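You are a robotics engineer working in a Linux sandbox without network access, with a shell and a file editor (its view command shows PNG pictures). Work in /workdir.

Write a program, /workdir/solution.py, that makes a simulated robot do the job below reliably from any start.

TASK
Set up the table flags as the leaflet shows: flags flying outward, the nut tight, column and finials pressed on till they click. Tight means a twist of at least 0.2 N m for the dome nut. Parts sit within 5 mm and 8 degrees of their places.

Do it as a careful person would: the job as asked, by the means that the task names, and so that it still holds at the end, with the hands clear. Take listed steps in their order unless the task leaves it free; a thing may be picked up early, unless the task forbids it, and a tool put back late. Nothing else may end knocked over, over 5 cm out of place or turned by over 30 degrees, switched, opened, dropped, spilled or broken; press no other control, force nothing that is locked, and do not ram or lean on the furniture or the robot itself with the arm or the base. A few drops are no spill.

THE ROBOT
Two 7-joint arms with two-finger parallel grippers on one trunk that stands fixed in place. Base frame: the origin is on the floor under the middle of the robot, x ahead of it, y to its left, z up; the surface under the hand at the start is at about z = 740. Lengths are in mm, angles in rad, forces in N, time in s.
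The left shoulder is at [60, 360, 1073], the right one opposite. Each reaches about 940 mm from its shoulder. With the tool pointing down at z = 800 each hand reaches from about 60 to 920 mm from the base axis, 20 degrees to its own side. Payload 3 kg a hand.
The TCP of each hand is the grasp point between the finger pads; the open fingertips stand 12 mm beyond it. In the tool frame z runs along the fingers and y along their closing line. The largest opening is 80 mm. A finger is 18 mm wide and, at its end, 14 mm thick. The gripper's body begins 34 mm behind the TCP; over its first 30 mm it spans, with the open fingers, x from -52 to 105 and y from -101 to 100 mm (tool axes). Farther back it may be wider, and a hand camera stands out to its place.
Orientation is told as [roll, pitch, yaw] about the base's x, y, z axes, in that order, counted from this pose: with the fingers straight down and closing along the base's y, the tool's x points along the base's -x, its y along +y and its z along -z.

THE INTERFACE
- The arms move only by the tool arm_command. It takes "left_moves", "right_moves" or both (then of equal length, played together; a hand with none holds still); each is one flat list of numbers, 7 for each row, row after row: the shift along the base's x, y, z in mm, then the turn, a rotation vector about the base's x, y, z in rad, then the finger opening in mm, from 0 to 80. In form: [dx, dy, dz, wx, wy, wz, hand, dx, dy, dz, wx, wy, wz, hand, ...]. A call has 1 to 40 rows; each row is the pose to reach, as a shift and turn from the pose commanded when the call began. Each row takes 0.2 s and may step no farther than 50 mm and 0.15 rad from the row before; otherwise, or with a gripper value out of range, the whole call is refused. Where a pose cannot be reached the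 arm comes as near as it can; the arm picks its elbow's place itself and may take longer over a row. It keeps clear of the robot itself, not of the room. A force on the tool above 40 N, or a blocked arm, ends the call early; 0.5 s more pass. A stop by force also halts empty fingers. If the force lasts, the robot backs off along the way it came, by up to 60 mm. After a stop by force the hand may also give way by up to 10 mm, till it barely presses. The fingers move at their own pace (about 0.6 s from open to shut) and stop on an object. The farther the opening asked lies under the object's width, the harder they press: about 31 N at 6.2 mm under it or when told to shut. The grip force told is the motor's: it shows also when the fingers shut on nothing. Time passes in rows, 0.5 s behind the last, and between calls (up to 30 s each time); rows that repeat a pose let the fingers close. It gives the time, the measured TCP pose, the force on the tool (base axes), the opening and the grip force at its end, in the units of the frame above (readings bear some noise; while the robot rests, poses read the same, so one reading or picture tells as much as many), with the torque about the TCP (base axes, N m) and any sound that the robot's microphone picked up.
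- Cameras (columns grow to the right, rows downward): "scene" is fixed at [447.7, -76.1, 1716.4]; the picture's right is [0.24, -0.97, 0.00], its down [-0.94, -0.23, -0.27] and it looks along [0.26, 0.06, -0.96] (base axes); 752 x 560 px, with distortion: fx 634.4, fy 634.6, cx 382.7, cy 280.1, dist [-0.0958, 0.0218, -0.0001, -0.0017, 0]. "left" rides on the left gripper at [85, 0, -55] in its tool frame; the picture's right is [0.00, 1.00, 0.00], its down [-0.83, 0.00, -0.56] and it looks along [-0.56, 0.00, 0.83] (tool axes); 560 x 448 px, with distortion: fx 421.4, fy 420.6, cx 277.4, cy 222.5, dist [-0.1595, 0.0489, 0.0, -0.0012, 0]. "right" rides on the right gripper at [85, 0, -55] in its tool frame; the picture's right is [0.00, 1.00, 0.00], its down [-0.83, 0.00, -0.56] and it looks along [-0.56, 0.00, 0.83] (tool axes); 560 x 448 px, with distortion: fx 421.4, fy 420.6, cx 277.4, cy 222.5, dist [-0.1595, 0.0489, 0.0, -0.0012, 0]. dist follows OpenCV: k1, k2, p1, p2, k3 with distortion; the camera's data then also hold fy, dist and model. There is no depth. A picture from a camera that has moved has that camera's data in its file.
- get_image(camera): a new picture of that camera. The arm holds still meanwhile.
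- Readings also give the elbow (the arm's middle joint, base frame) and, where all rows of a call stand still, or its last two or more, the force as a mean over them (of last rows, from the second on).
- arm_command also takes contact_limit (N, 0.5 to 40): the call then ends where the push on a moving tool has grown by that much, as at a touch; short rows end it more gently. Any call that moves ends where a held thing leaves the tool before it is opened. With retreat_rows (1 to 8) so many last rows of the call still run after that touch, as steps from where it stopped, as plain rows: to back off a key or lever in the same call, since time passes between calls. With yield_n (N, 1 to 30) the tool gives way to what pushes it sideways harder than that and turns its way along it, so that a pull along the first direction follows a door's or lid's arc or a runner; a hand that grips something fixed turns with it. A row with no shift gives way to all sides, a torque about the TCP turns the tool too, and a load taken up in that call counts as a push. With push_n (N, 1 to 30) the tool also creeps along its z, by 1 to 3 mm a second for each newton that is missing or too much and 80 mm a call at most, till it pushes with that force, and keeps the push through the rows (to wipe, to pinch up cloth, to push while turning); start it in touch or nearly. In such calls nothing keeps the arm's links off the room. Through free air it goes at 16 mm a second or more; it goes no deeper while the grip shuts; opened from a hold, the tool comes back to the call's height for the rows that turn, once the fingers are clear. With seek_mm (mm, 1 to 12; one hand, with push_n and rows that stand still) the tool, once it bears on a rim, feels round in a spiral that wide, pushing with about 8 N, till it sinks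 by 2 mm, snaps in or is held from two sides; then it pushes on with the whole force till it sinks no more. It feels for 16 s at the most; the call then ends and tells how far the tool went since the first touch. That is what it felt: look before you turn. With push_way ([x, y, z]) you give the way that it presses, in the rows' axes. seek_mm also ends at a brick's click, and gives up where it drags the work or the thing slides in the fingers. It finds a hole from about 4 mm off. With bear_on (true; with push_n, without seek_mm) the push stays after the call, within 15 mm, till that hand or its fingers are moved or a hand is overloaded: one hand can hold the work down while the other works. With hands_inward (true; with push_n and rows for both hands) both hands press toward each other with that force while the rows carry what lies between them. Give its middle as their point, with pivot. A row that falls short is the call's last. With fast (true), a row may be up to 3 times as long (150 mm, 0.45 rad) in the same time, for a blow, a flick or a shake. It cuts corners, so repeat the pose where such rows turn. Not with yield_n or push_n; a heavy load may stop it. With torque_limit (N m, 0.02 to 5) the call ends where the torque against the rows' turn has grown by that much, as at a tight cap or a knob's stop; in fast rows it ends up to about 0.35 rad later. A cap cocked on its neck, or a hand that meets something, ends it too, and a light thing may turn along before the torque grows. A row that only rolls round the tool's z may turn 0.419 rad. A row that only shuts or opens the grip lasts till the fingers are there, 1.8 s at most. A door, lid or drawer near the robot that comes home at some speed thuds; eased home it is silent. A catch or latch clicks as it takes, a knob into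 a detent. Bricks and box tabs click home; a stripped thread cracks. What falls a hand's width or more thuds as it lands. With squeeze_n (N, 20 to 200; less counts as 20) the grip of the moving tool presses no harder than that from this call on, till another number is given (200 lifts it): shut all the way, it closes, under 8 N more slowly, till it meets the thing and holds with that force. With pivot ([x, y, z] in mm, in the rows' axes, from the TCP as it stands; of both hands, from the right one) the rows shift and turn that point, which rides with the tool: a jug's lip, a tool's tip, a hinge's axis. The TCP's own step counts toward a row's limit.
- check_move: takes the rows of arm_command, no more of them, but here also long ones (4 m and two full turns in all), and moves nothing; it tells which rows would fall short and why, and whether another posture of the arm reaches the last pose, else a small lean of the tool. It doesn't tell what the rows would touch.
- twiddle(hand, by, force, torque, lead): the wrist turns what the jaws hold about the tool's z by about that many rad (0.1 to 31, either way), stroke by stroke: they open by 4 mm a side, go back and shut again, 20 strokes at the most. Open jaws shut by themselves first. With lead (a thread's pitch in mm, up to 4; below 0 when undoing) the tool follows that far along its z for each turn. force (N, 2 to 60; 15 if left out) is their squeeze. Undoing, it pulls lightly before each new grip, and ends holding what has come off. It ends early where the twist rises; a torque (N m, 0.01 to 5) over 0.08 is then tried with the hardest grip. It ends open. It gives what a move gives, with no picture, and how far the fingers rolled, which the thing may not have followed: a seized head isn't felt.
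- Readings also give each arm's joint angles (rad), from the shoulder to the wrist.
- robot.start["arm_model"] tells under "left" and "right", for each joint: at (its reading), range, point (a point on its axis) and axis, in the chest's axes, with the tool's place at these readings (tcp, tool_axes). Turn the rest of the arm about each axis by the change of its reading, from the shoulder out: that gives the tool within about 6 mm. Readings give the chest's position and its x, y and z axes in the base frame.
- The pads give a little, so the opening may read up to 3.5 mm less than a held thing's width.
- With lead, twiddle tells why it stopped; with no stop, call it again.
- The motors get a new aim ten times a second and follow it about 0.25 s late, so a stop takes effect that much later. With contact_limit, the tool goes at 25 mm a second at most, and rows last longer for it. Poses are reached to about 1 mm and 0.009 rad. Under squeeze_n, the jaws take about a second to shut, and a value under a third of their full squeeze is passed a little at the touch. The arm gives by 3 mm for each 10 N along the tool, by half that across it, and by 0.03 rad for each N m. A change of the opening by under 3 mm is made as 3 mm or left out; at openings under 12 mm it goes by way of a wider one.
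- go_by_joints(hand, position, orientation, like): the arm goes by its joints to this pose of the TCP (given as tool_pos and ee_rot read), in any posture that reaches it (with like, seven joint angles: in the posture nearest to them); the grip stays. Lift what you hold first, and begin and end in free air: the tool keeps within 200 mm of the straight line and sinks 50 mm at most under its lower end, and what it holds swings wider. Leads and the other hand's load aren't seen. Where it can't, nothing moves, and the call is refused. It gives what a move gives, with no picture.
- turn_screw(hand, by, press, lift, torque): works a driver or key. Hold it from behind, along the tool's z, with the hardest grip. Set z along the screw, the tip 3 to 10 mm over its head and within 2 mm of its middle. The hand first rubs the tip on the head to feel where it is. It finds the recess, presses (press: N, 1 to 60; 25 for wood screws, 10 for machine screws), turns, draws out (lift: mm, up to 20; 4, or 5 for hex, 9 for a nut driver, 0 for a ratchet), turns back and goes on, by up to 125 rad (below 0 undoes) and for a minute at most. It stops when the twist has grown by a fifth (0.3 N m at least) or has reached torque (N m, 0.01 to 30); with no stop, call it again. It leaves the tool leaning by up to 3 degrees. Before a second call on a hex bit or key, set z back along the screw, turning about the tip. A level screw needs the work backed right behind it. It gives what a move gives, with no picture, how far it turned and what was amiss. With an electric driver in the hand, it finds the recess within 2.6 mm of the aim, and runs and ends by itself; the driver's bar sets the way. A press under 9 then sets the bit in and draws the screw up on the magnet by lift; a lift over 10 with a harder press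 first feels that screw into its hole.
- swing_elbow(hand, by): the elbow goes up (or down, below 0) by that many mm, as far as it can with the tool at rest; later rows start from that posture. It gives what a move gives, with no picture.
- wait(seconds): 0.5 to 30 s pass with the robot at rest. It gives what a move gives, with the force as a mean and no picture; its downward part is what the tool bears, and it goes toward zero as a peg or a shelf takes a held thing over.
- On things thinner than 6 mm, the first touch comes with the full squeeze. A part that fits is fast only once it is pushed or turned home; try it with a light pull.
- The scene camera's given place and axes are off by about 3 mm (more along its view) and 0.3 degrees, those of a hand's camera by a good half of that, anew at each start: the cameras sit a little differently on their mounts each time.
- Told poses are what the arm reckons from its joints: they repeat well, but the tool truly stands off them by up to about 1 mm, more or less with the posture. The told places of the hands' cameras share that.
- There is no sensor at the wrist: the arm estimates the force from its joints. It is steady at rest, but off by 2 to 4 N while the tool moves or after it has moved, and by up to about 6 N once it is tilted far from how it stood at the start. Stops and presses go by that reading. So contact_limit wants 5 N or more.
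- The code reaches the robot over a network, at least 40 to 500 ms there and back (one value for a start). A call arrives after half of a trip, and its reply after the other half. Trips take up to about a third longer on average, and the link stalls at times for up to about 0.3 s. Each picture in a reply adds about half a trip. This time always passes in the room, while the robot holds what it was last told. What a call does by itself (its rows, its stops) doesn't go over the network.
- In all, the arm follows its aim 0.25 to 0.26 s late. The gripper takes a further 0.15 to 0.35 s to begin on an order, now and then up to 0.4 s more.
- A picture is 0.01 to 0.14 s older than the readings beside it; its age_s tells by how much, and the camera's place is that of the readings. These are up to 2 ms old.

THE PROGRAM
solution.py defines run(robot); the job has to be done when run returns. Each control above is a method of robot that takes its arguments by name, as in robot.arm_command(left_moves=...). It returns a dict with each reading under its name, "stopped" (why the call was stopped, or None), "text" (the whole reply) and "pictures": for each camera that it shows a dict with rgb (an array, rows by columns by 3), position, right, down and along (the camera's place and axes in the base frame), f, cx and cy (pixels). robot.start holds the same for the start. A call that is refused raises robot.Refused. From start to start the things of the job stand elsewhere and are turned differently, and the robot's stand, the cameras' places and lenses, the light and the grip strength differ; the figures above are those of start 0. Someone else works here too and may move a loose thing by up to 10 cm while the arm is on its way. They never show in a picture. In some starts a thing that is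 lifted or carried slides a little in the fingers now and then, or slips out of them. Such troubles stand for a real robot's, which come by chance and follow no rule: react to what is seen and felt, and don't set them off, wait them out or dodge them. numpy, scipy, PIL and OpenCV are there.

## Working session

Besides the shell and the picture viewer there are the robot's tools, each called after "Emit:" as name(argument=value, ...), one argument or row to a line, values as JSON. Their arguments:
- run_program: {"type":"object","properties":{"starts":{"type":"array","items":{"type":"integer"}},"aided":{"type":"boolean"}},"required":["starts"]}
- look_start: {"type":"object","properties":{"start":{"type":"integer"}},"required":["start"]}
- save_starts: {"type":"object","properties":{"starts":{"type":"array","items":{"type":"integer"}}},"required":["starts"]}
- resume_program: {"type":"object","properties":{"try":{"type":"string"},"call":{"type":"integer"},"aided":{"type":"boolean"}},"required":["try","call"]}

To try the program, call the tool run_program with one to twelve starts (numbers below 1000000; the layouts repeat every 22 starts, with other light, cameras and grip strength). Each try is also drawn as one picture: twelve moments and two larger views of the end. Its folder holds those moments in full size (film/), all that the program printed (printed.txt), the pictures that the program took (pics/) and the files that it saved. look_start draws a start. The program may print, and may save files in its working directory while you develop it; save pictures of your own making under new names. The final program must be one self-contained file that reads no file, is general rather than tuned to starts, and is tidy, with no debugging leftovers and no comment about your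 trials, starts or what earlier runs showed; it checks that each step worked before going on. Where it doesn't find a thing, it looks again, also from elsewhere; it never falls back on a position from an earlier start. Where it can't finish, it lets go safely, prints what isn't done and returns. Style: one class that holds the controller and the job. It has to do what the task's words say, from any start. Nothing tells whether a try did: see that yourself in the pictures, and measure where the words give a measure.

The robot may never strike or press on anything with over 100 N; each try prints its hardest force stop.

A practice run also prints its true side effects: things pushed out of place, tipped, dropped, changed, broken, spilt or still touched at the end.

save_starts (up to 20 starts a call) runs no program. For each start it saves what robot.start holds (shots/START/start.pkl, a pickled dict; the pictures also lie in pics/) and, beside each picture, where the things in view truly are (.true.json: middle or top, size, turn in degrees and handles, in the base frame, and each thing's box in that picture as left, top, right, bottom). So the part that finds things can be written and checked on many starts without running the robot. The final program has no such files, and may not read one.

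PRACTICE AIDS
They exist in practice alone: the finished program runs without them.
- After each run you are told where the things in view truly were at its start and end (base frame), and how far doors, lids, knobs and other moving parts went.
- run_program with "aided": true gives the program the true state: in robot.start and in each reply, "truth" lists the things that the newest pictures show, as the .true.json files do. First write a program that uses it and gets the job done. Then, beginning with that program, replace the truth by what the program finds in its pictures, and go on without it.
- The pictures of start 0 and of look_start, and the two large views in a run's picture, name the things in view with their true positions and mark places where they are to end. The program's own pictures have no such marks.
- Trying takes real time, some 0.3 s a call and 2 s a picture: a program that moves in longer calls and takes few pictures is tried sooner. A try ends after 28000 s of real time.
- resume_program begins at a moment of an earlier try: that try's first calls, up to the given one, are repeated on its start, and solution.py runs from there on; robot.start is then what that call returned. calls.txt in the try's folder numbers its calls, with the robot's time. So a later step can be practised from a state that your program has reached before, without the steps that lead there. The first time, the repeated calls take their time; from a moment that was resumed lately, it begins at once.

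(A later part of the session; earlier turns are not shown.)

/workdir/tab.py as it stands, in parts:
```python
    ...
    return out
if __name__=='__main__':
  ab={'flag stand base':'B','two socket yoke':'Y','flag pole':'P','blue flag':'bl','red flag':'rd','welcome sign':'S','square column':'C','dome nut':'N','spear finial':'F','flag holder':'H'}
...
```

View /workdir/v/b.png

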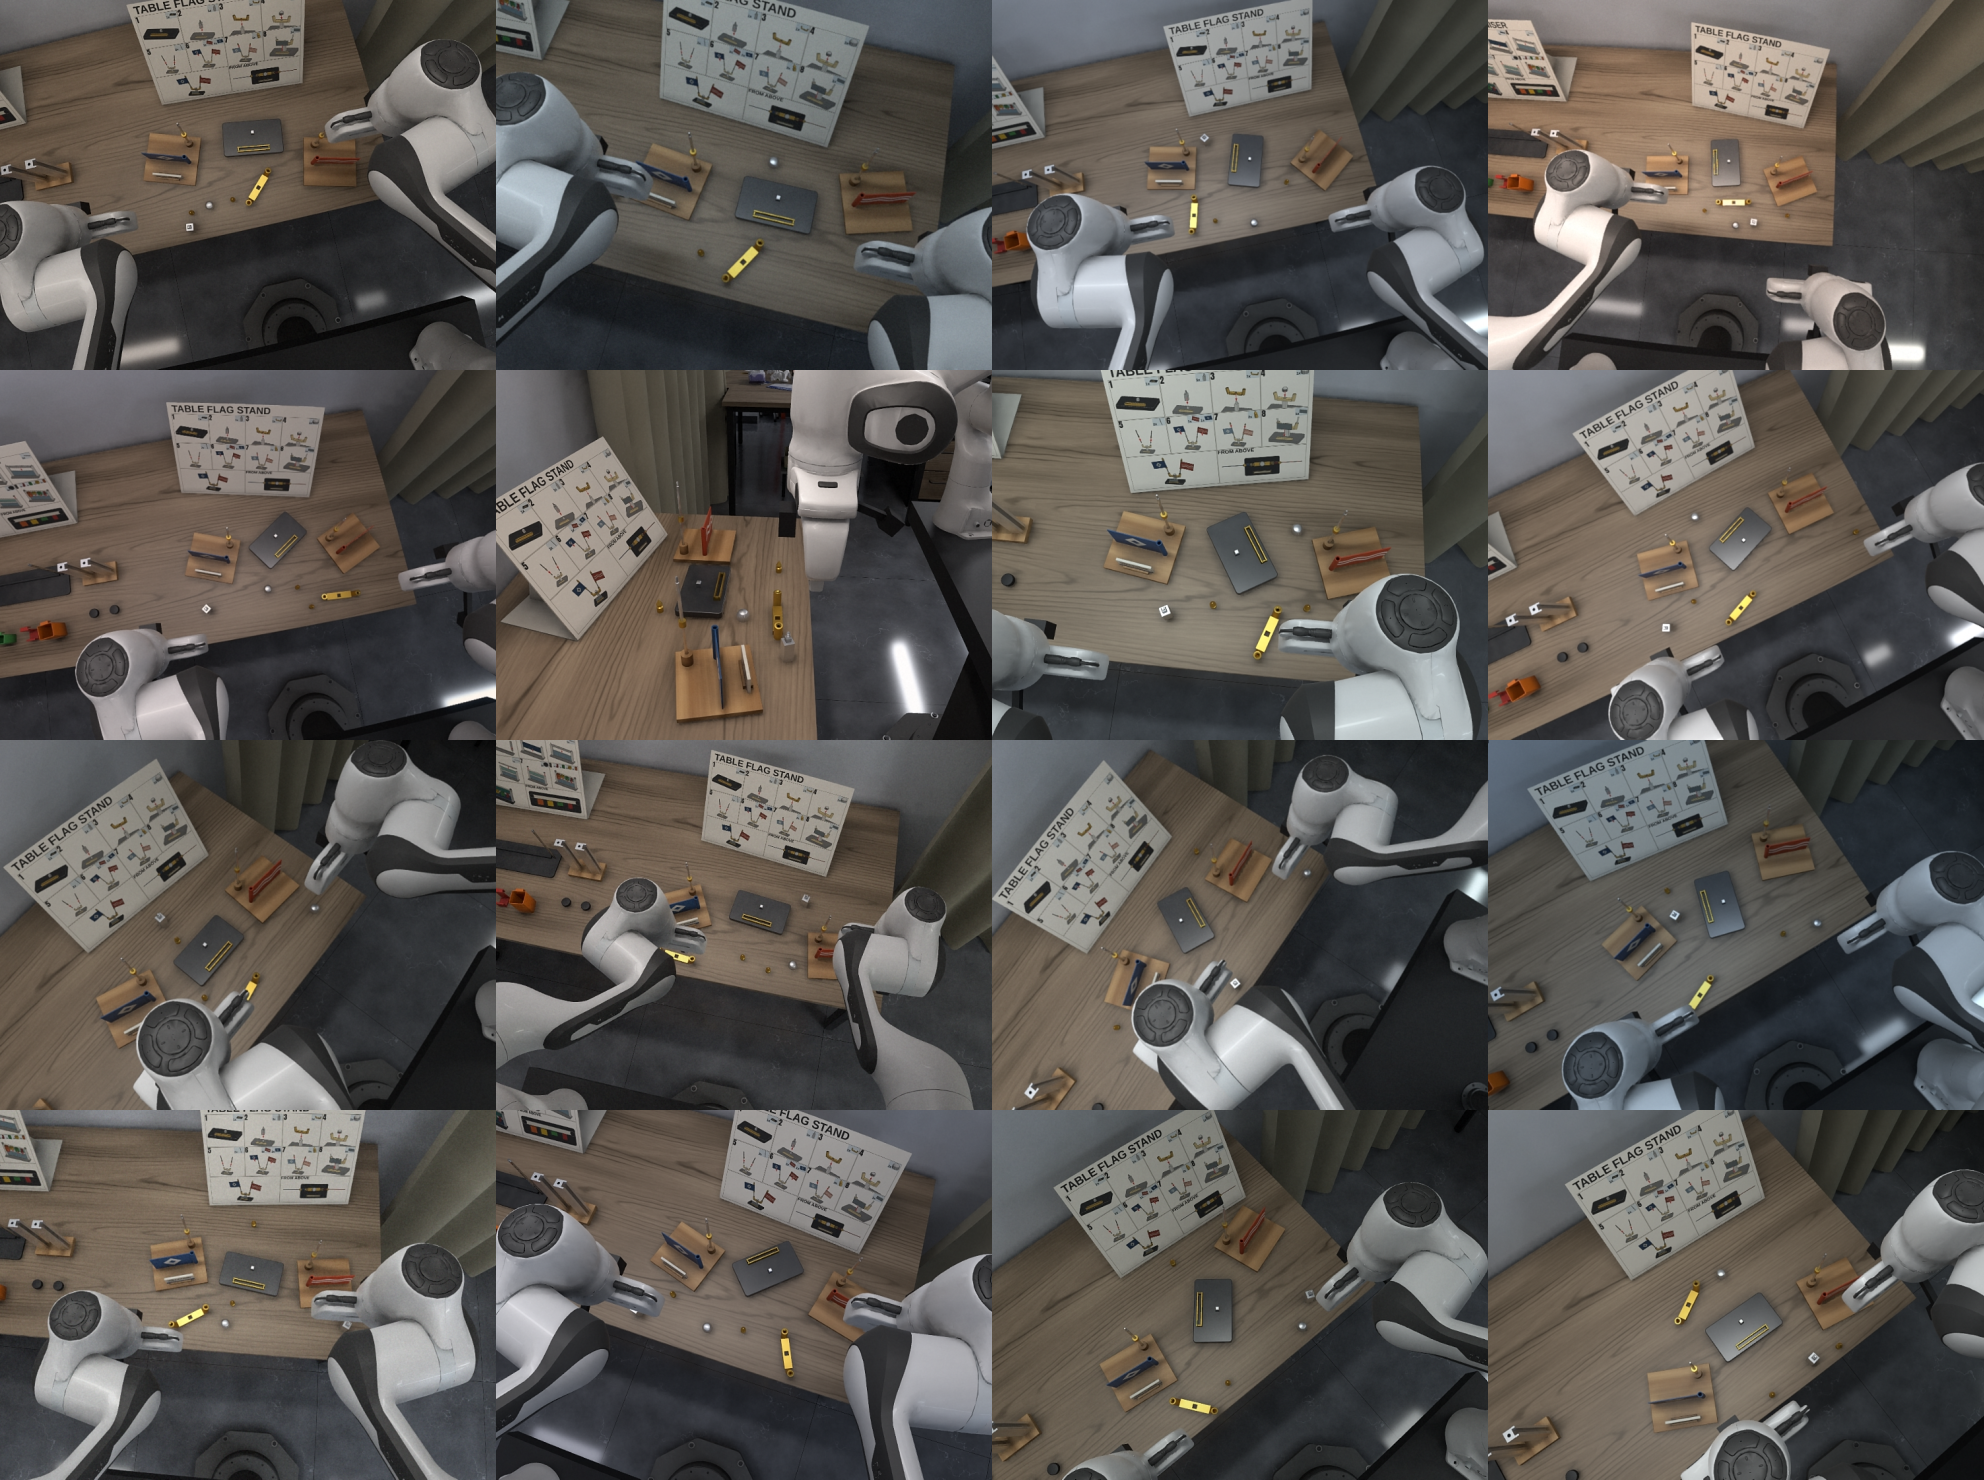

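```bash
cd /workdir; cat > xlib.py <<'E'
import numpy as np, pickle, json
from scipy.spatial.transform import Rotation as Rot
R0=np.diag([-1.,1,-1])
def rz(a): return Rot.from_rotvec([0,0,np.radians(a)]).as_matrix()
def ry(a): return Rot.from_rotvec([0,np.radians(a),0]).as_matrix()
def rx(a): return Rot.from_rotvec([np.radians(a),0,0]).as_matrix()
def tool(yaw,tilt=0): return rz(yaw)@ry(-tilt)@R0
class X:
    def __init__(s,robot):
        s.r=robot; s.last=robot.start; s.w={h:(80 if robot.start[h+'_gripper_force']<2 else 0) for h in('left','right')}; s.n=0; s.pics=[]
        s.truth=robot.start.get('truth')
    def pose(s,h):
        return np.array(s.last[h+'_tool_pos']),Rot.from_euler('xyz',s.last[h+'_ee_rot']).as_matrix()@R0
    def show(s,h,tag=''):
        l=s.last
        print(tag,'t',l['time'],h,l[h+'_tool_pos'],l[h+'_ee_rot'],'F',l[h+'_force'],'M',l[h+'_moment'],'w',l[h+'_width'],l[h+'_gripper_force'],'q',l[h+'_joint angles'],'STOP',l['stopped'])
        ex=[x for x in l['text'].split('\n') if not x.startswith(('left_','right_','chest','time'))]
        if ex: print('    ',ex)
    def cmd(s,h,rows,tag='',**k):
        s.last=s.r.arm_command(**{h+'_moves':[float(x) for r in rows for x in r]},**k); s.show(h,tag)
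        return s.last
    def move(s,h,p=None,R=None,w=None,step=40,tag='',**k):
        p0,Ra=s.pose(h)
        d=np.zeros(3) if p is None else np.array(p)-p0
        v=np.zeros(3) if R is None else Rot.from_matrix(R@Ra.T).as_rotvec()
        if w is not None: s.w[h]=w
        n=int(max(1,np.ceil(np.linalg.norm(d)/step),np.ceil(np.linalg.norm(v)/.13)))
        return s.cmd(h,[[*(d*i/n),*(v*i/n),s.w[h]] for i in range(1,n+1)],tag,**k)
    def shift(s,h,d,**k): return s.move(h,s.pose(h)[0]+d,**k)
    def pic(s,c,tag=''):
        r=s.r.get_image(camera=c); p=r['pictures'][c]
        if 'truth' in r: s.truth=r['truth']
        s.pics.append(dict(tag=tag,cam=c,pic=p,truth=r.get('truth'),state={k:v for k,v in s.last.items() if k not in('pictures','truth')}))
        print('PIC',len(s.pics)-1,c,tag)
        return p
    def view(s,h,t,yaw,tilt,dist,tag='',**k):
        R=tool(yaw,tilt); p=np.array(t)-R@(np.array([85,0,-55])+dist*np.array([-.5625,0,.8268]))
        s.move(h,p,R,**k); s.pic(h,tag)
    def T(s,name,k=0):
        return [t for t in s.r.start['truth'] if t['name']==name][k]
    def save(s): pickle.dump(s.pics,open('pics.pkl','wb'))
E
cat xlib.py > solution.py; cat >> solution.py <<'E'
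def run(robot):
    x=X(robot)
    print(robot.start['truth'])
    try:
        L,R='left','right'
        x.move(R,[450,-400,1100]); print(x.last.keys(), x.last['pictures'].keys())
        x.view(L,[526,90,790],0,0,140,'column')
        x.view(L,[526,90,790],-50,25,130,'column')
        x.shift(L,[0,0,80])
        x.view(L,[628,128,755],0,25,150,'nutfin')
        x.shift(L,[0,0,100])
        x.view(L,[740,140,790],0,20,200,'holder')
        x.move(L,[600,150,1050])
        x.view(L,[808,89,900],-10,40,170,'pole')
        x.move(L,[700,150,1100])
        x.view(L,[960,0,880],0,20,260,'leaflet')
        x.move(L,[500,350,1100],tool(0))
        x.view(R,[960,-160,880],0,20,260,'leaflet')
        x.view(R,[930,-100,820],0,10,250,'leaflet')
        x.move(R,[600,-100,1050],tool(0))
        x.view(R,[743,-61,760],0,0,200,'base')
        x.view(R,[743,-61,760],0,25,170,'base')
        x.move(R,[600,-100,1000],tool(0))
        x.view(R,[632,-236,760],20,0,160,'yoke')
        x.view(R,[632,-236,760],20,30,160,'yoke')
        x.move(R,[600,-230,1000],tool(0))
        x.view(R,[777,-240,790],0,20,180,'holder')
        x.move(R,[700,-230,1050],tool(0))
        x.view(R,[777,-240,790],0,-20,270,'holder')
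        x.pic('scene')
    finally: x.save()
E
```

```text
(no output)
```

Emit:
run_program(
  starts=[0],
  aided=true,
)

```text
start 0: the program ran to its end; ended at 53 s after 39 calls; force stops 0; side effects: none; picture: runs/004_start0/film.png
truly, at the start (base frame, mm): flag stand base middle [743.0, -61.0, 756.0], turned -142.0 degrees; two socket yoke middle [632.0, -236.0, 760.0], turned -66.0 degrees; flag pole middle [808.0, 89.0, 847.0], turned -101.0 degrees; blue flag middle [764.0, 150.0, 789.0], turned 79.0 degrees; flag pole middle [822.0, -203.0, 847.0], turned -85.0 degrees; red flag middle [772.0, -256.0, 789.0], turned -85.0 degrees; welcome sign middle [717.0, 154.0, 770.0], turned -101.0 degrees; square column middle [526.0, 90.0, 773.0], turned 148.0 degrees; dome nut middle [621.0, 159.0, 750.0], turned 22.0 degrees; spear finial middle [634.0, 97.0, 755.0], turned -100.0 degrees; spear finial middle [571.0, -263.0, 755.0], turned 167.0 degrees; flag holder middle [768.0, 144.0, 763.0], turned -101.0 degrees; flag holder middle [777.0, -250.0, 763.0], turned -85.0 degrees; thumb nut middle [655.0, 480.0, 748.0], turned 180.0 degrees; grooved post middle [775.0, 481.0, 834.0], turned -90.0 degrees
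truly, at the end (base frame, mm): flag stand base middle [743.0, -61.0, 756.0], turned -142.0 degrees; two socket yoke middle [632.0, -236.0, 760.0], turned -66.0 degrees; flag pole middle [808.0, 89.0, 847.0], turned -101.0 degrees; blue flag middle [764.0, 150.0, 789.0], turned 79.0 degrees; flag pole middle [822.0, -203.0, 847.0], turned -85.0 degrees; red flag middle [772.0, -256.0, 789.0], turned -85.0 degrees; welcome sign middle [717.0, 154.0, 770.0], turned -101.0 degrees; square column middle [526.0, 90.0, 773.0], turned 148.0 degrees; dome nut middle [621.0, 159.0, 750.0], turned 22.0 degrees; spear finial middle [634.0, 97.0, 755.0], turned -100.0 degrees; spear finial middle [571.0, -263.0, 755.0], turned 167.0 degrees; flag holder middle [777.0, -250.0, 763.0], turned -85.0 degrees; leaflet middle [981.0, -75.0, 873.0], turned -86.0 degrees; thumb nut middle [655.0, 480.0, 748.0], turned 180.0 degrees; grooved post middle [775.0, 481.0, 834.0], turned -90.0 degrees; thumb nut middle [655.0, 545.0, 748.0], turned 180.0 degrees
0.0 q [0.29, 0.175, 0.168, 1.904, -0.031, 1.061, 0.469] STOP None
     ["right joints allow a turn about the tool's z of: [1.571, -4.189]"]
 t 36.1 right [715.0, -61.5, 871.4] [0.002, 0.004, 0.0] F [-2.8, 1.3, -0.1] M [-0.12, -0.39, 0.12] w 80.0 0.0 q [0.328, 0.761, 0.126, 1.464, -0.105, 0.925, 0.482] STOP None
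     ["right joints allow a turn about the tool's z of: [1.92, -4.538]"]
PIC 8 right base
 t 38.0 right [697.2, -60.3, 833.2] [0.003, -0.435, -0.005] F [-0.1, 1.0, -0.1] M [-0.05, -0.05, -0.11] w 80.0 0.1 q [0.581, 0.691, -0.166, 1.855, -0.396, 0.229, 0.848] STOP None
     ["right joints allow a turn about the tool's z of: [2.269, -4.887]"]
PIC 9 right base
 t 40.0 right [599.8, -100.3, 998.8] [-0.002, -0.009, 0.007] F [-2.2, 0.4, -0.2] M [0.08, -0.13, 0.05] w 80.0 0.1 q [0.344, 0.222, 0.112, 1.976, -0.037, 0.939, 0.468] STOP None
     ["right joints allow a turn about the tool's z of: [1.571, -4.189]"]
 t 41.9 right [627.5, -237.6, 838.5] [0.0, 0.007, 0.347] F [-0.8, 0.8, -1.0] M [-0.27, -0.21, 0.09] w 80.0 0.0 q [0.136, 0.456, 0.075, 2.101, -0.059, 0.593, -0.094] STOP None
     ["right joints allow a turn about the tool's z of: [2.793, -4.189]"]
PIC 10 right yoke
 t 43.8 right [591.6, -250.9, 823.7] [0.0, -0.527, 0.346] F [-0.7, 2.2, 0.2] M [-0.16, -0.15, -0.05] w 80.0 0.1 q [-0.065, 0.463, 0.236, 2.506, -0.03, -0.332, -0.197] STOP None
     ["right joints allow a turn about the tool's z of: [3.491, -4.712]"]
PIC 11 right yoke
 t 46.5 right [599.5, -229.7, 999.4] [0.005, 0.005, 0.005] F [-0.2, -0.1, 0.0] M [0.01, -0.03, 0.08] w 80.0 0.0 q [0.22, 0.103, 0.014, 2.133, 0.005, 0.909, 0.227] STOP None
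     ["right joints allow a turn about the tool's z of: [1.745, -3.84]"]
 t 48.2 right [729.2, -239.8, 873.5] [-0.002, -0.346, 0.0] F [-0.8, 2.0, 1.1] M [-0.31, -0.1, 0.0] w 80.0 0.1 q [0.229, 0.548, -0.056, 1.96, -0.122, 0.297, 0.298] STOP None
     ["right joints allow a turn about the tool's z of: [2.443, -4.538]"]
PIC 12 right holder
 t 50.3 right [700.0, -230.5, 1050.1] [-0.002, -0.005, 0.0] F [-0.2, 0.6, -0.1] M [-0.06, -0.06, 0.01] w 80.0 0.1 q [0.183, 0.333, 0.019, 1.677, -0.01, 1.127, 0.206] STOP None
     ["right joints allow a turn about the tool's z of: [1.92, -4.014]"]
 t 52.2 right [772.2, -239.8, 970.4] [0.003, 0.347, 0.002] F [-1.8, 0.1, 0.3] M [-0.08, -0.35, 0.1] w 80.0 0.1 q [0.148, 1.155, 0.003, 0.449, 0.054, 1.88, 0.157] STOP None
     ["right joints allow a turn about the tool's z of: [1.92, -3.84]"]
PIC 13 right holder
PIC 14 scene
```

```bash
cd /workdir; ls runs/004_start0 runs/004_start0/pics | head -70; head -c 5500 runs/004_start0/printed.txt | tail -c 3000; head -5 runs/004_start0/calls.txt | cut -c1-300
cat > mont.py <<'E'
import sys,pickle,cv2,numpy as np
def mont(ims,cols,out,sc=1):
    H=max(i.shape[0] for i in ims);W=max(i.shape[1] for i in ims)
    ims=[cv2.copyMakeBorder(i,0,H-i.shape[0],0,W-i.shape[1],0) for i in ims]
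    while len(ims)%cols: ims.append(ims[0]*0)
    m=np.vstack([np.hstack(ims[i:i+cols]) for i in range(0,len(ims),cols)])
    cv2.imwrite(out,cv2.resize(m,None,fx=sc,fy=sc,interpolation=cv2.INTER_CUBIC if sc>1 else cv2.INTER_AREA))
if __name__=='__main__':
    P=pickle.load(open(sys.argv[1]+'/pics.pkl','rb'))
    ids=eval(sys.argv[2]); ims=[]
    for i in ids:
        im=np.ascontiguousarray(P[i]['pic']['rgb'][:,:,::-1]); cv2.putText(im,f"{i} {P[i]['tag']}",(4,14),0,.45,(0,255,0)); ims.append(im)
    mont(ims,int(sys.argv[3]),'v/a.png',float(sys.argv[4]))
E
python3 mont.py runs/004_start0 "[5,6,7,4]" 2 1.7; cp v/a.png v/b.png;python3 mont.py runs/004_start0 "[0,1,2,3,8,9,10,11,12]" 3 1.15
```

```text
runs/004_start0:
calls.txt
film
film.png
pics
pics.pkl
printed.txt
solution.py

runs/004_start0/pics:
000_left.json
000_left.png
000_right.json
000_right.png
000_scene.json
000_scene.png
003_left.json
003_left.png
006_left.json
006_left.png
009_left.json
009_left.png
013_left.json
013_left.png
017_left.json
017_left.png
020_left.json
020_left.png
024_right.json
024_right.png
026_right.json
026_right.png
030_right.json
030_right.png
032_right.json
032_right.png
036_right.json
036_right.png
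038_right.json
038_right.png
042_right.json
042_right.png
046_right.json
046_right.png
047_scene.json
047_scene.png
left_gripper_force', 'left_joint angles', 'left_elbow', 'right_tool_pos', 'right_ee_rot', 'right_force', 'right_moment', 'right_width', 'right_gripper_force', 'right_joint angles', 'right_elbow', "right joints allow a turn about the tool's z of", 'chest position', 'chest axes', 'truth', 'pictures']) dict_keys([])
 t 3.1 left [532.4, 90.7, 851.0] [0.002, 0.0, 0.0] F [2.1, 1.4, 2.9] M [-0.28, 0.1, -0.02] w 80.0 0.0 q [0.377, 0.351, 0.136, 2.243, -0.091, 0.555, 0.583] STOP None
     ["left joints allow a turn about the tool's z of: [4.887, -2.269]"]
PIC 0 left column
 t 5.8 left [518.3, 98.7, 842.6] [-0.002, -0.431, -0.878] F [0.1, 0.7, 0.2] M [0.02, 0.04, -0.2] w 80.0 0.0 q [-0.094, 0.394, 0.504, 2.52, -0.278, -0.108, -0.255] STOP None
     ["left joints allow a turn about the tool's z of: [4.189, -3.665]"]
PIC 1 left column
 t 7.2 left [518.4, 98.0, 922.4] [-0.003, -0.435, -0.871] F [-0.6, -0.1, -0.2] M [-0.11, 0.05, -0.16] w 80.0 0.0 q [-0.621, 0.229, 1.08, 2.553, -0.103, 0.087, -0.365] STOP None
     ["left joints allow a turn about the tool's z of: [4.014, -2.967]"]
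 t 10.1 left [598.6, 129.0, 817.0] [0.005, -0.44, -0.009] F [1.0, -0.3, 1.7] M [-0.06, 0.28, -0.08] w 80.0 0.0 q [0.873, 0.55, -0.442, 2.313, -0.087, -0.061, 0.614] STOP None
     ["left joints allow a turn about the tool's z of: [5.236, -2.443]"]
PIC 2 left nutfin
 t 12.4 left [600.0, 128.1, 917.0] [0.0, -0.438, -0.002] F [1.7, 1.4, 0.6] M [-0.23, 0.37, -0.25] w 80.0 0.0 q [1.025, 0.298, -0.609, 2.347, -0.157, 0.154, 0.618] STOP None
     ["left joints allow a turn about the tool's z of: [4.712, -2.443]"]
 t 13.8 left [676.1, 139.5, 885.1] [0.002, -0.347, -0.003] F [0.5, -0.4, -0.6] M [0.05, 0.15, -0.19] w 80.0 0.0 q [0.686, 0.492, -0.333, 2.059, 0.056, 0.295, 0.363] STOP None
     ["left joints allow a turn about the tool's z of: [4.712, -2.269]"]
PIC 3 left holder
 t 15.8 left [600.3, 150.1, 1049.4] [0.002, -0.351, -0.003] F [2.3, 1.0, 1.2] M [-0.22, 0.34, -0.25] w 80.0 0.0 q [0.846, -0.016, -0.457, 2.25, -0.248, 0.595, 0.569] STOP None
     ["left joints allow a turn about the tool's z of: [4.189, -1.396]"]
 t 17.4 left [745.3, 100.5, 959.8] [0.0, -0.689, -0.169] F [1.1, 1.1, 2.2] M [-0.01, 0.34, -0.32] w 80.0 0.0 q [0.665, 0.534, -0.332, 1.937, -0.094, 0.024, 0.361] STOP None
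     ["left joints allow a turn about the tool's z of: [4.712, -2.618]"]
PIC 4 left pole
 t 19.3 left [699.4, 149.8, 1099.1] [-0.002, -0.695, -0.169] F [-0.1, 0.2, -0.2] M [0.07, 0.01, -0.12] w 80.0 0.0 q [0.71, 0.136, -0.41, 2.108, -0.194, 0.223, 0.326] STOP None
     ["left joints allow a turn about the tool's z of: [4.189, -2.618]"]
 t 21.7 left [843.6, 4.7, 1011.8] [0.0, -0.359, -0.007] F [0.6, 0.0, -0.1] M [-0.01, 0.26, -0.21] w 80.0 0.1 q [0.532, 1.143, -0.244, 0.529, 0.073, 1.154, 0.44] STOP None
     ['left hand out of reach, approached as far as the arm can: row 6 (row 6: the arm is stretched; short by 7.0 mm and 0.017 rad)', "left joints allow a turn about the tool's z of: [4.189, -1.571]"]
PIC 51 1.4 s arm_command
2 3.1 s arm_command
3 3.2 s get_image
4 5.8 s arm_command
5 5.9 s get_image
```

View /workdir/v/b.png

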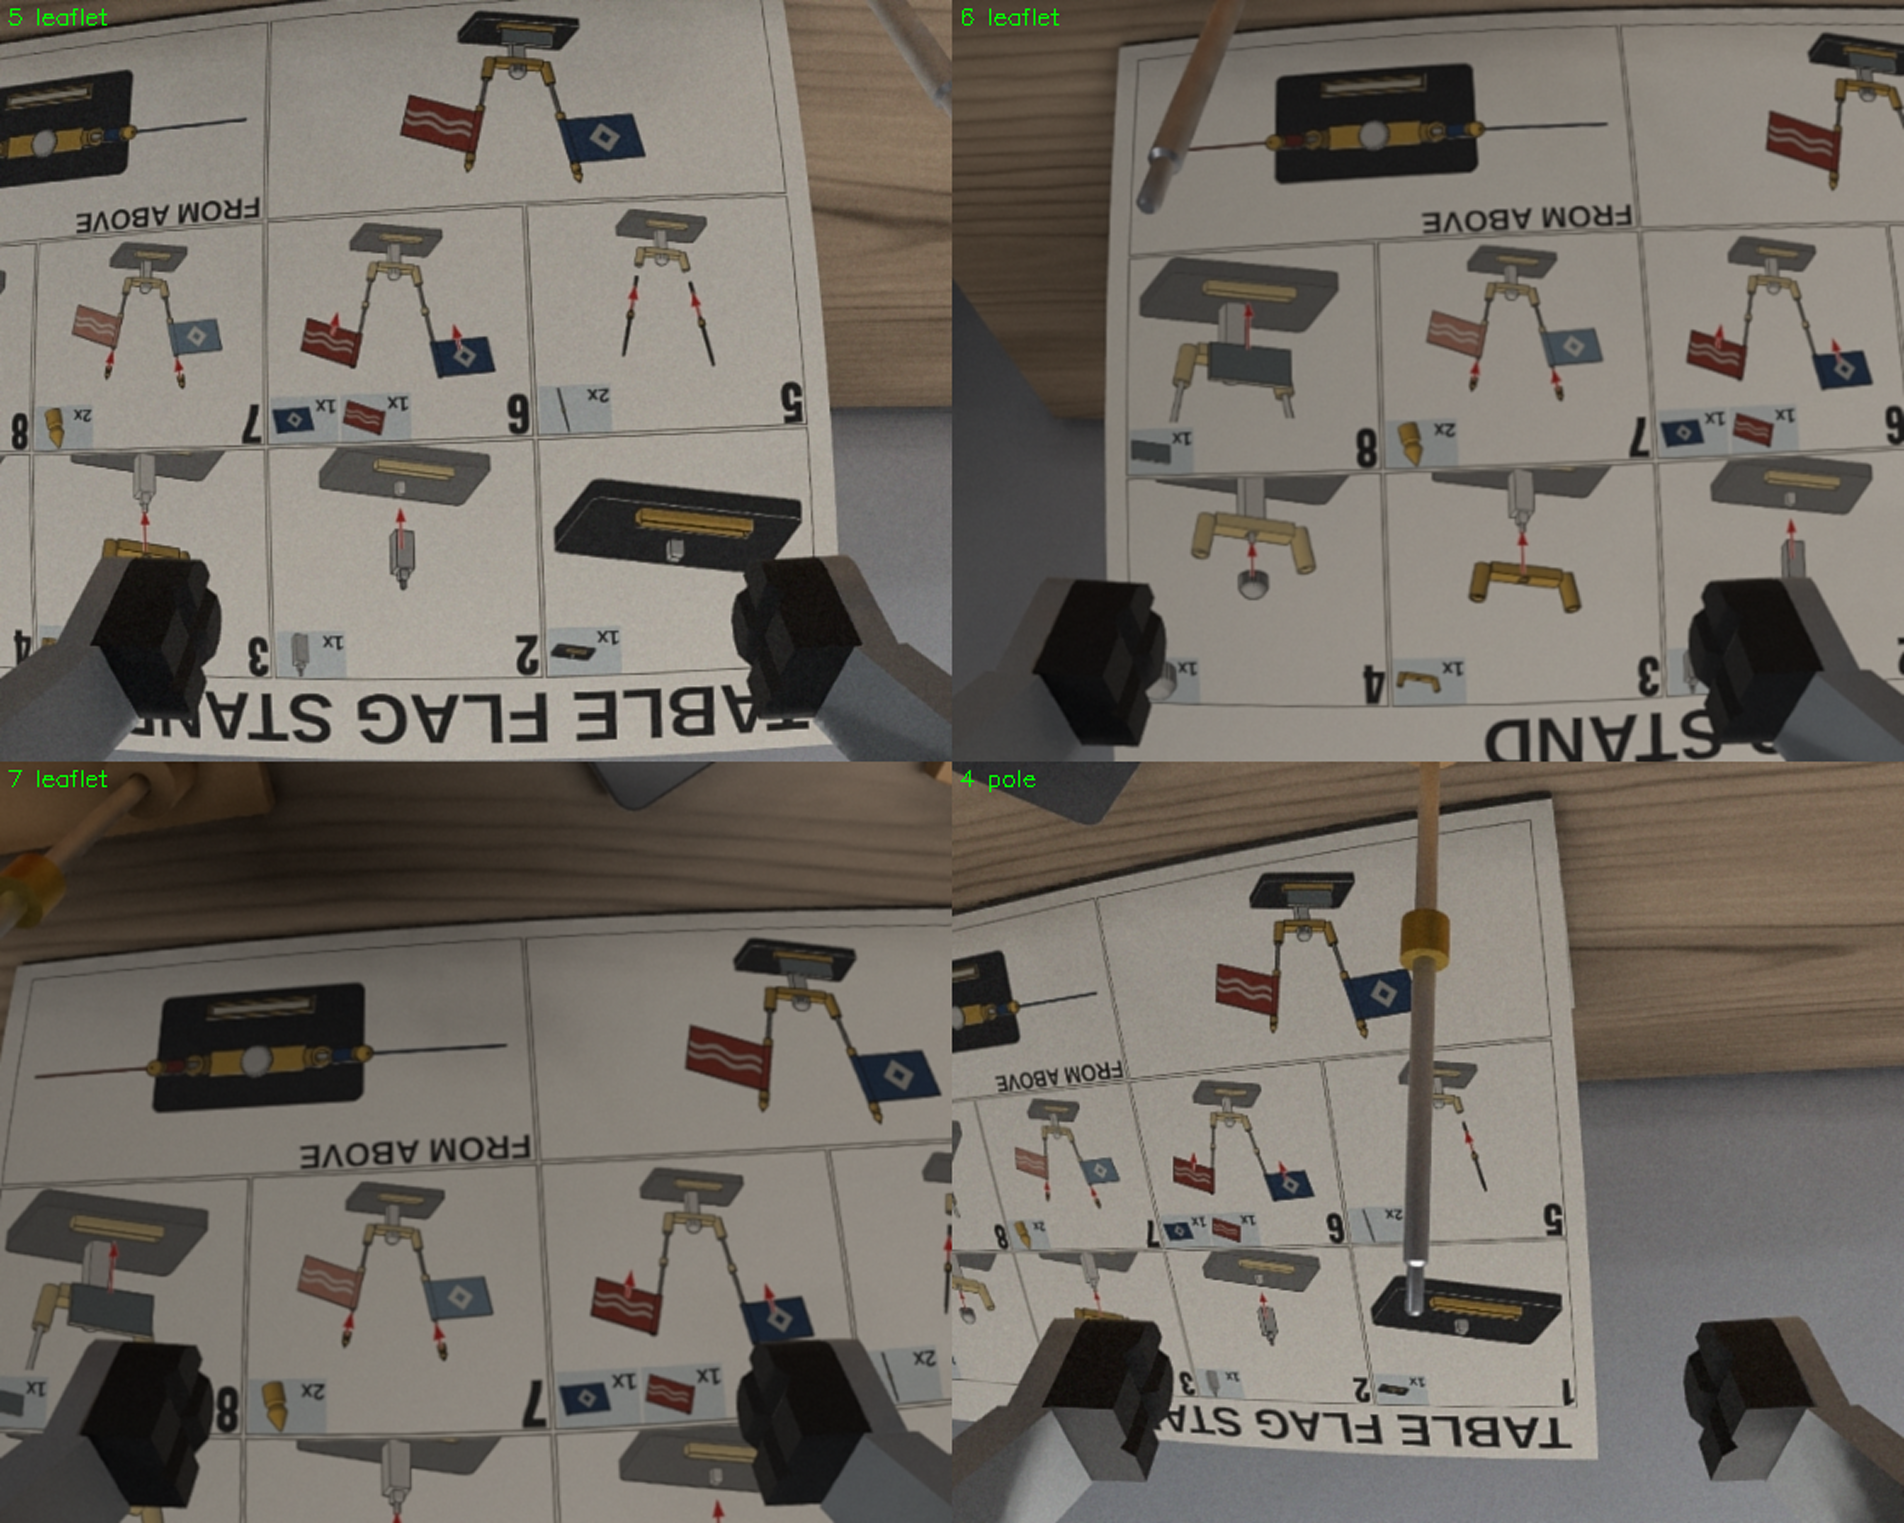

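View /workdir/v/a.png

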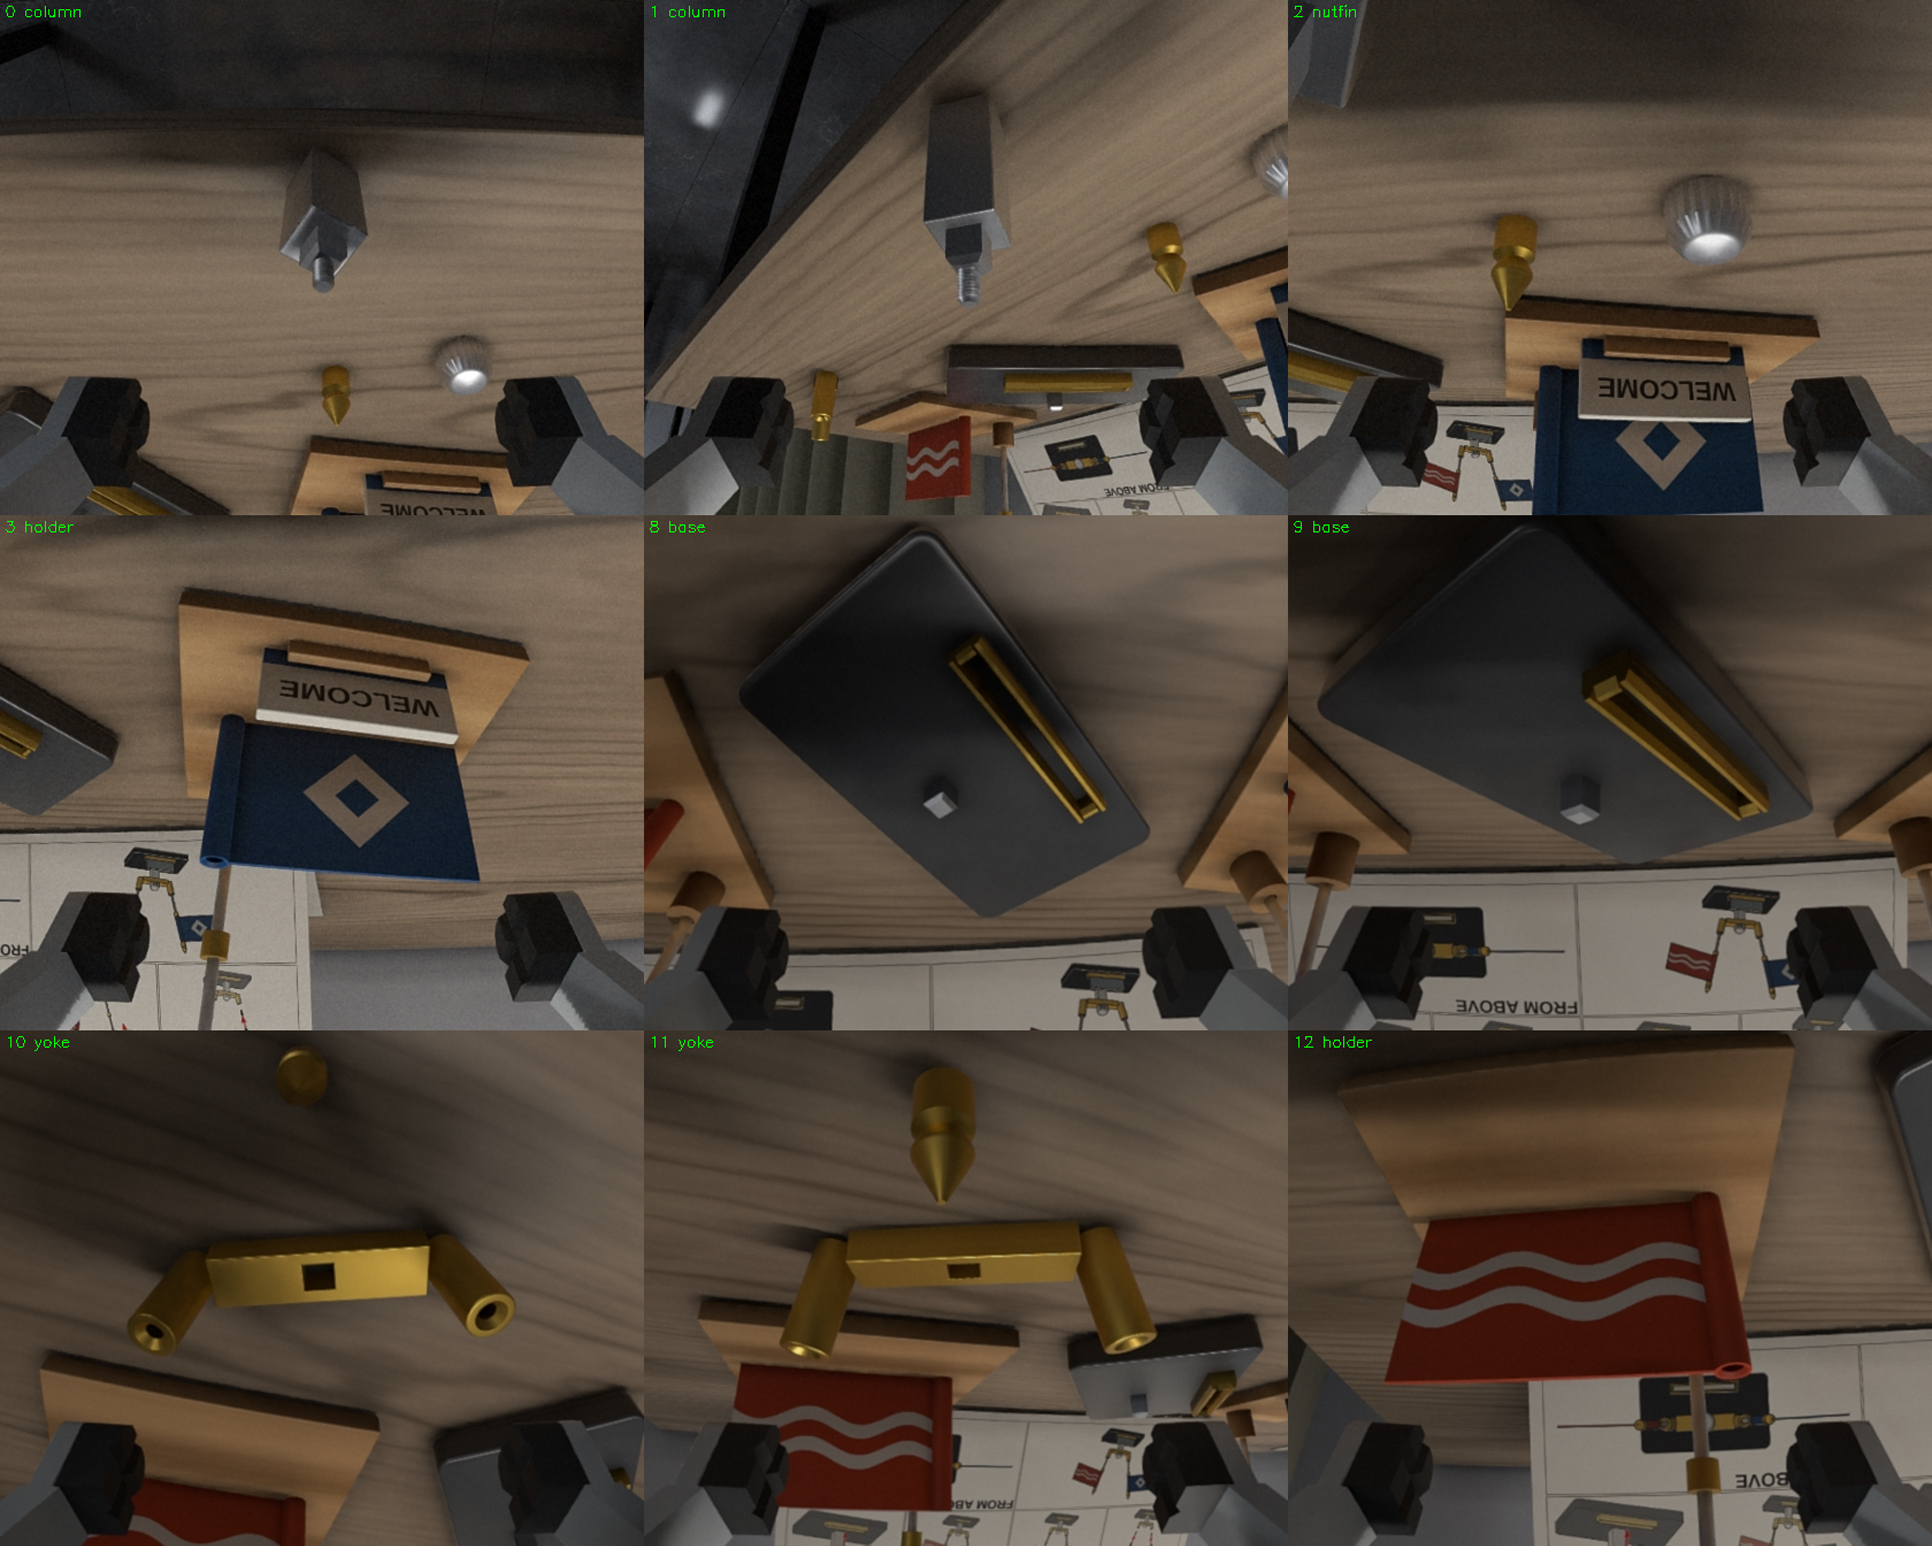

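```bash
cd /workdir; cat > t1.py <<'E'
import pickle,numpy as np,cv2
from xlib import *
from mont import mont
np.set_printoptions(precision=3,suppress=True,linewidth=200)
ims=[]
for i in range(12):
    s=pickle.load(open(f'shots/{i}/start.pkl','rb'))
    for h in('left','right'):
        p=s['pictures'][h]; R=Rot.from_euler('xyz',s[h+'_ee_rot']).as_matrix()@R0
        if h=='left' or i<3: print(i,h,R.T@(p['position']-s[h+'_tool_pos']),R.T@p['along'],p['f'],p['fy'],p['cx'],p['cy'],p['dist'],p['rgb'].shape,p['model'],s['pictures']['scene']['rgb'].shape,s['pictures']['scene']['f'])
        if h=='left': ims.append(p['rgb'][280:,:,::-1])
mont(ims,3,'v/a.png',1.1)
E
python3 t1.py
```

```text
0 left [ 85.3   0.2 -54.6] [-0.562  0.001  0.827] 421.4 420.6 277.4 222.5 [-0.16   0.049  0.    -0.001  0.   ] (448, 560, 3) radial (560, 752, 3) 634.4
0 right [ 86.2  -0.3 -54.6] [-0.563  0.001  0.826] 421.4 420.6 277.4 222.5 [-0.16   0.049  0.    -0.001  0.   ] (448, 560, 3) radial (560, 752, 3) 634.4
1 left [ 85.501   0.229 -55.   ] [-0.561 -0.001  0.828] 421.4 420.6 277.4 222.5 [-0.16   0.049  0.    -0.001  0.   ] (448, 560, 3) radial (560, 752, 3) 621.1
1 right [ 86.19    0.59  -54.874] [-0.559 -0.     0.829] 421.4 420.6 277.4 222.5 [-0.16   0.049  0.    -0.001  0.   ] (448, 560, 3) radial (560, 752, 3) 621.1
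2 left [ 84.601   0.331 -55.   ] [-0.563  0.     0.826] 421.4 420.6 277.4 222.5 [-0.16   0.049  0.    -0.001  0.   ] (448, 560, 3) radial (560, 752, 3) 653.1
2 right [ 83.9   0.6 -54.7] [-0.563  0.     0.827] 421.4 420.6 277.4 222.5 [-0.16   0.049  0.    -0.001  0.   ] (448, 560, 3) radial (560, 752, 3) 653.1
3 left [ 85.    0.2 -55. ] [-0.563 -0.002  0.827] 421.4 420.6 277.4 222.5 [-0.16   0.049  0.    -0.001  0.   ] (448, 560, 3) radial (560, 752, 3) 688.3
4 left [ 85.101   0.33  -54.9  ] [-0.56   0.     0.828] 421.4 420.6 277.4 222.5 [-0.16   0.049  0.    -0.001  0.   ] (448, 560, 3) radial (560, 752, 3) 509.2
5 left [ 85.61    0.2   -54.729] [-0.563  0.001  0.826] 421.4 420.6 277.4 222.5 [-0.16   0.049  0.    -0.001  0.   ] (448, 560, 3) radial (560, 752, 3) 539.8
6 left [ 85.399  -0.471 -54.7  ] [-0.562  0.002  0.827] 421.4 420.6 277.4 222.5 [-0.16   0.049  0.    -0.001  0.   ] (448, 560, 3) radial (560, 752, 3) 528.1
7 left [ 85.7   -0.21 -54.8 ] [-0.563 -0.001  0.826] 421.4 420.6 277.4 222.5 [-0.16   0.049  0.    -0.001  0.   ] (448, 560, 3) radial (560, 752, 3) 688.3
8 left [ 85.29    0.19  -54.871] [-0.561  0.001  0.828] 421.4 420.6 277.4 222.5 [-0.16   0.049  0.    -0.001  0.   ] (448, 560, 3) radial (560, 752, 3) 512.6
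9 left [ 85.2   0.3 -54.8] [-0.562  0.     0.827] 421.4 420.6 277.4 222.5 [-0.16   0.049  0.    -0.001  0.   ] (448, 560, 3) radial (560, 752, 3) 442.8
10 left [ 85.3   0.3 -54.7] [-0.562 -0.001  0.827] 421.4 420.6 277.4 222.5 [-0.16   0.049  0.    -0.001  0.   ] (448, 560, 3) radial (560, 752, 3) 497.7
11 left [ 85.2  -0.6 -55. ] [-0.562  0.     0.827] 421.4 420.6 277.4 222.5 [-0.16   0.049  0.    -0.001  0.   ] (448, 560, 3) radial (560, 752, 3) 660.1
```

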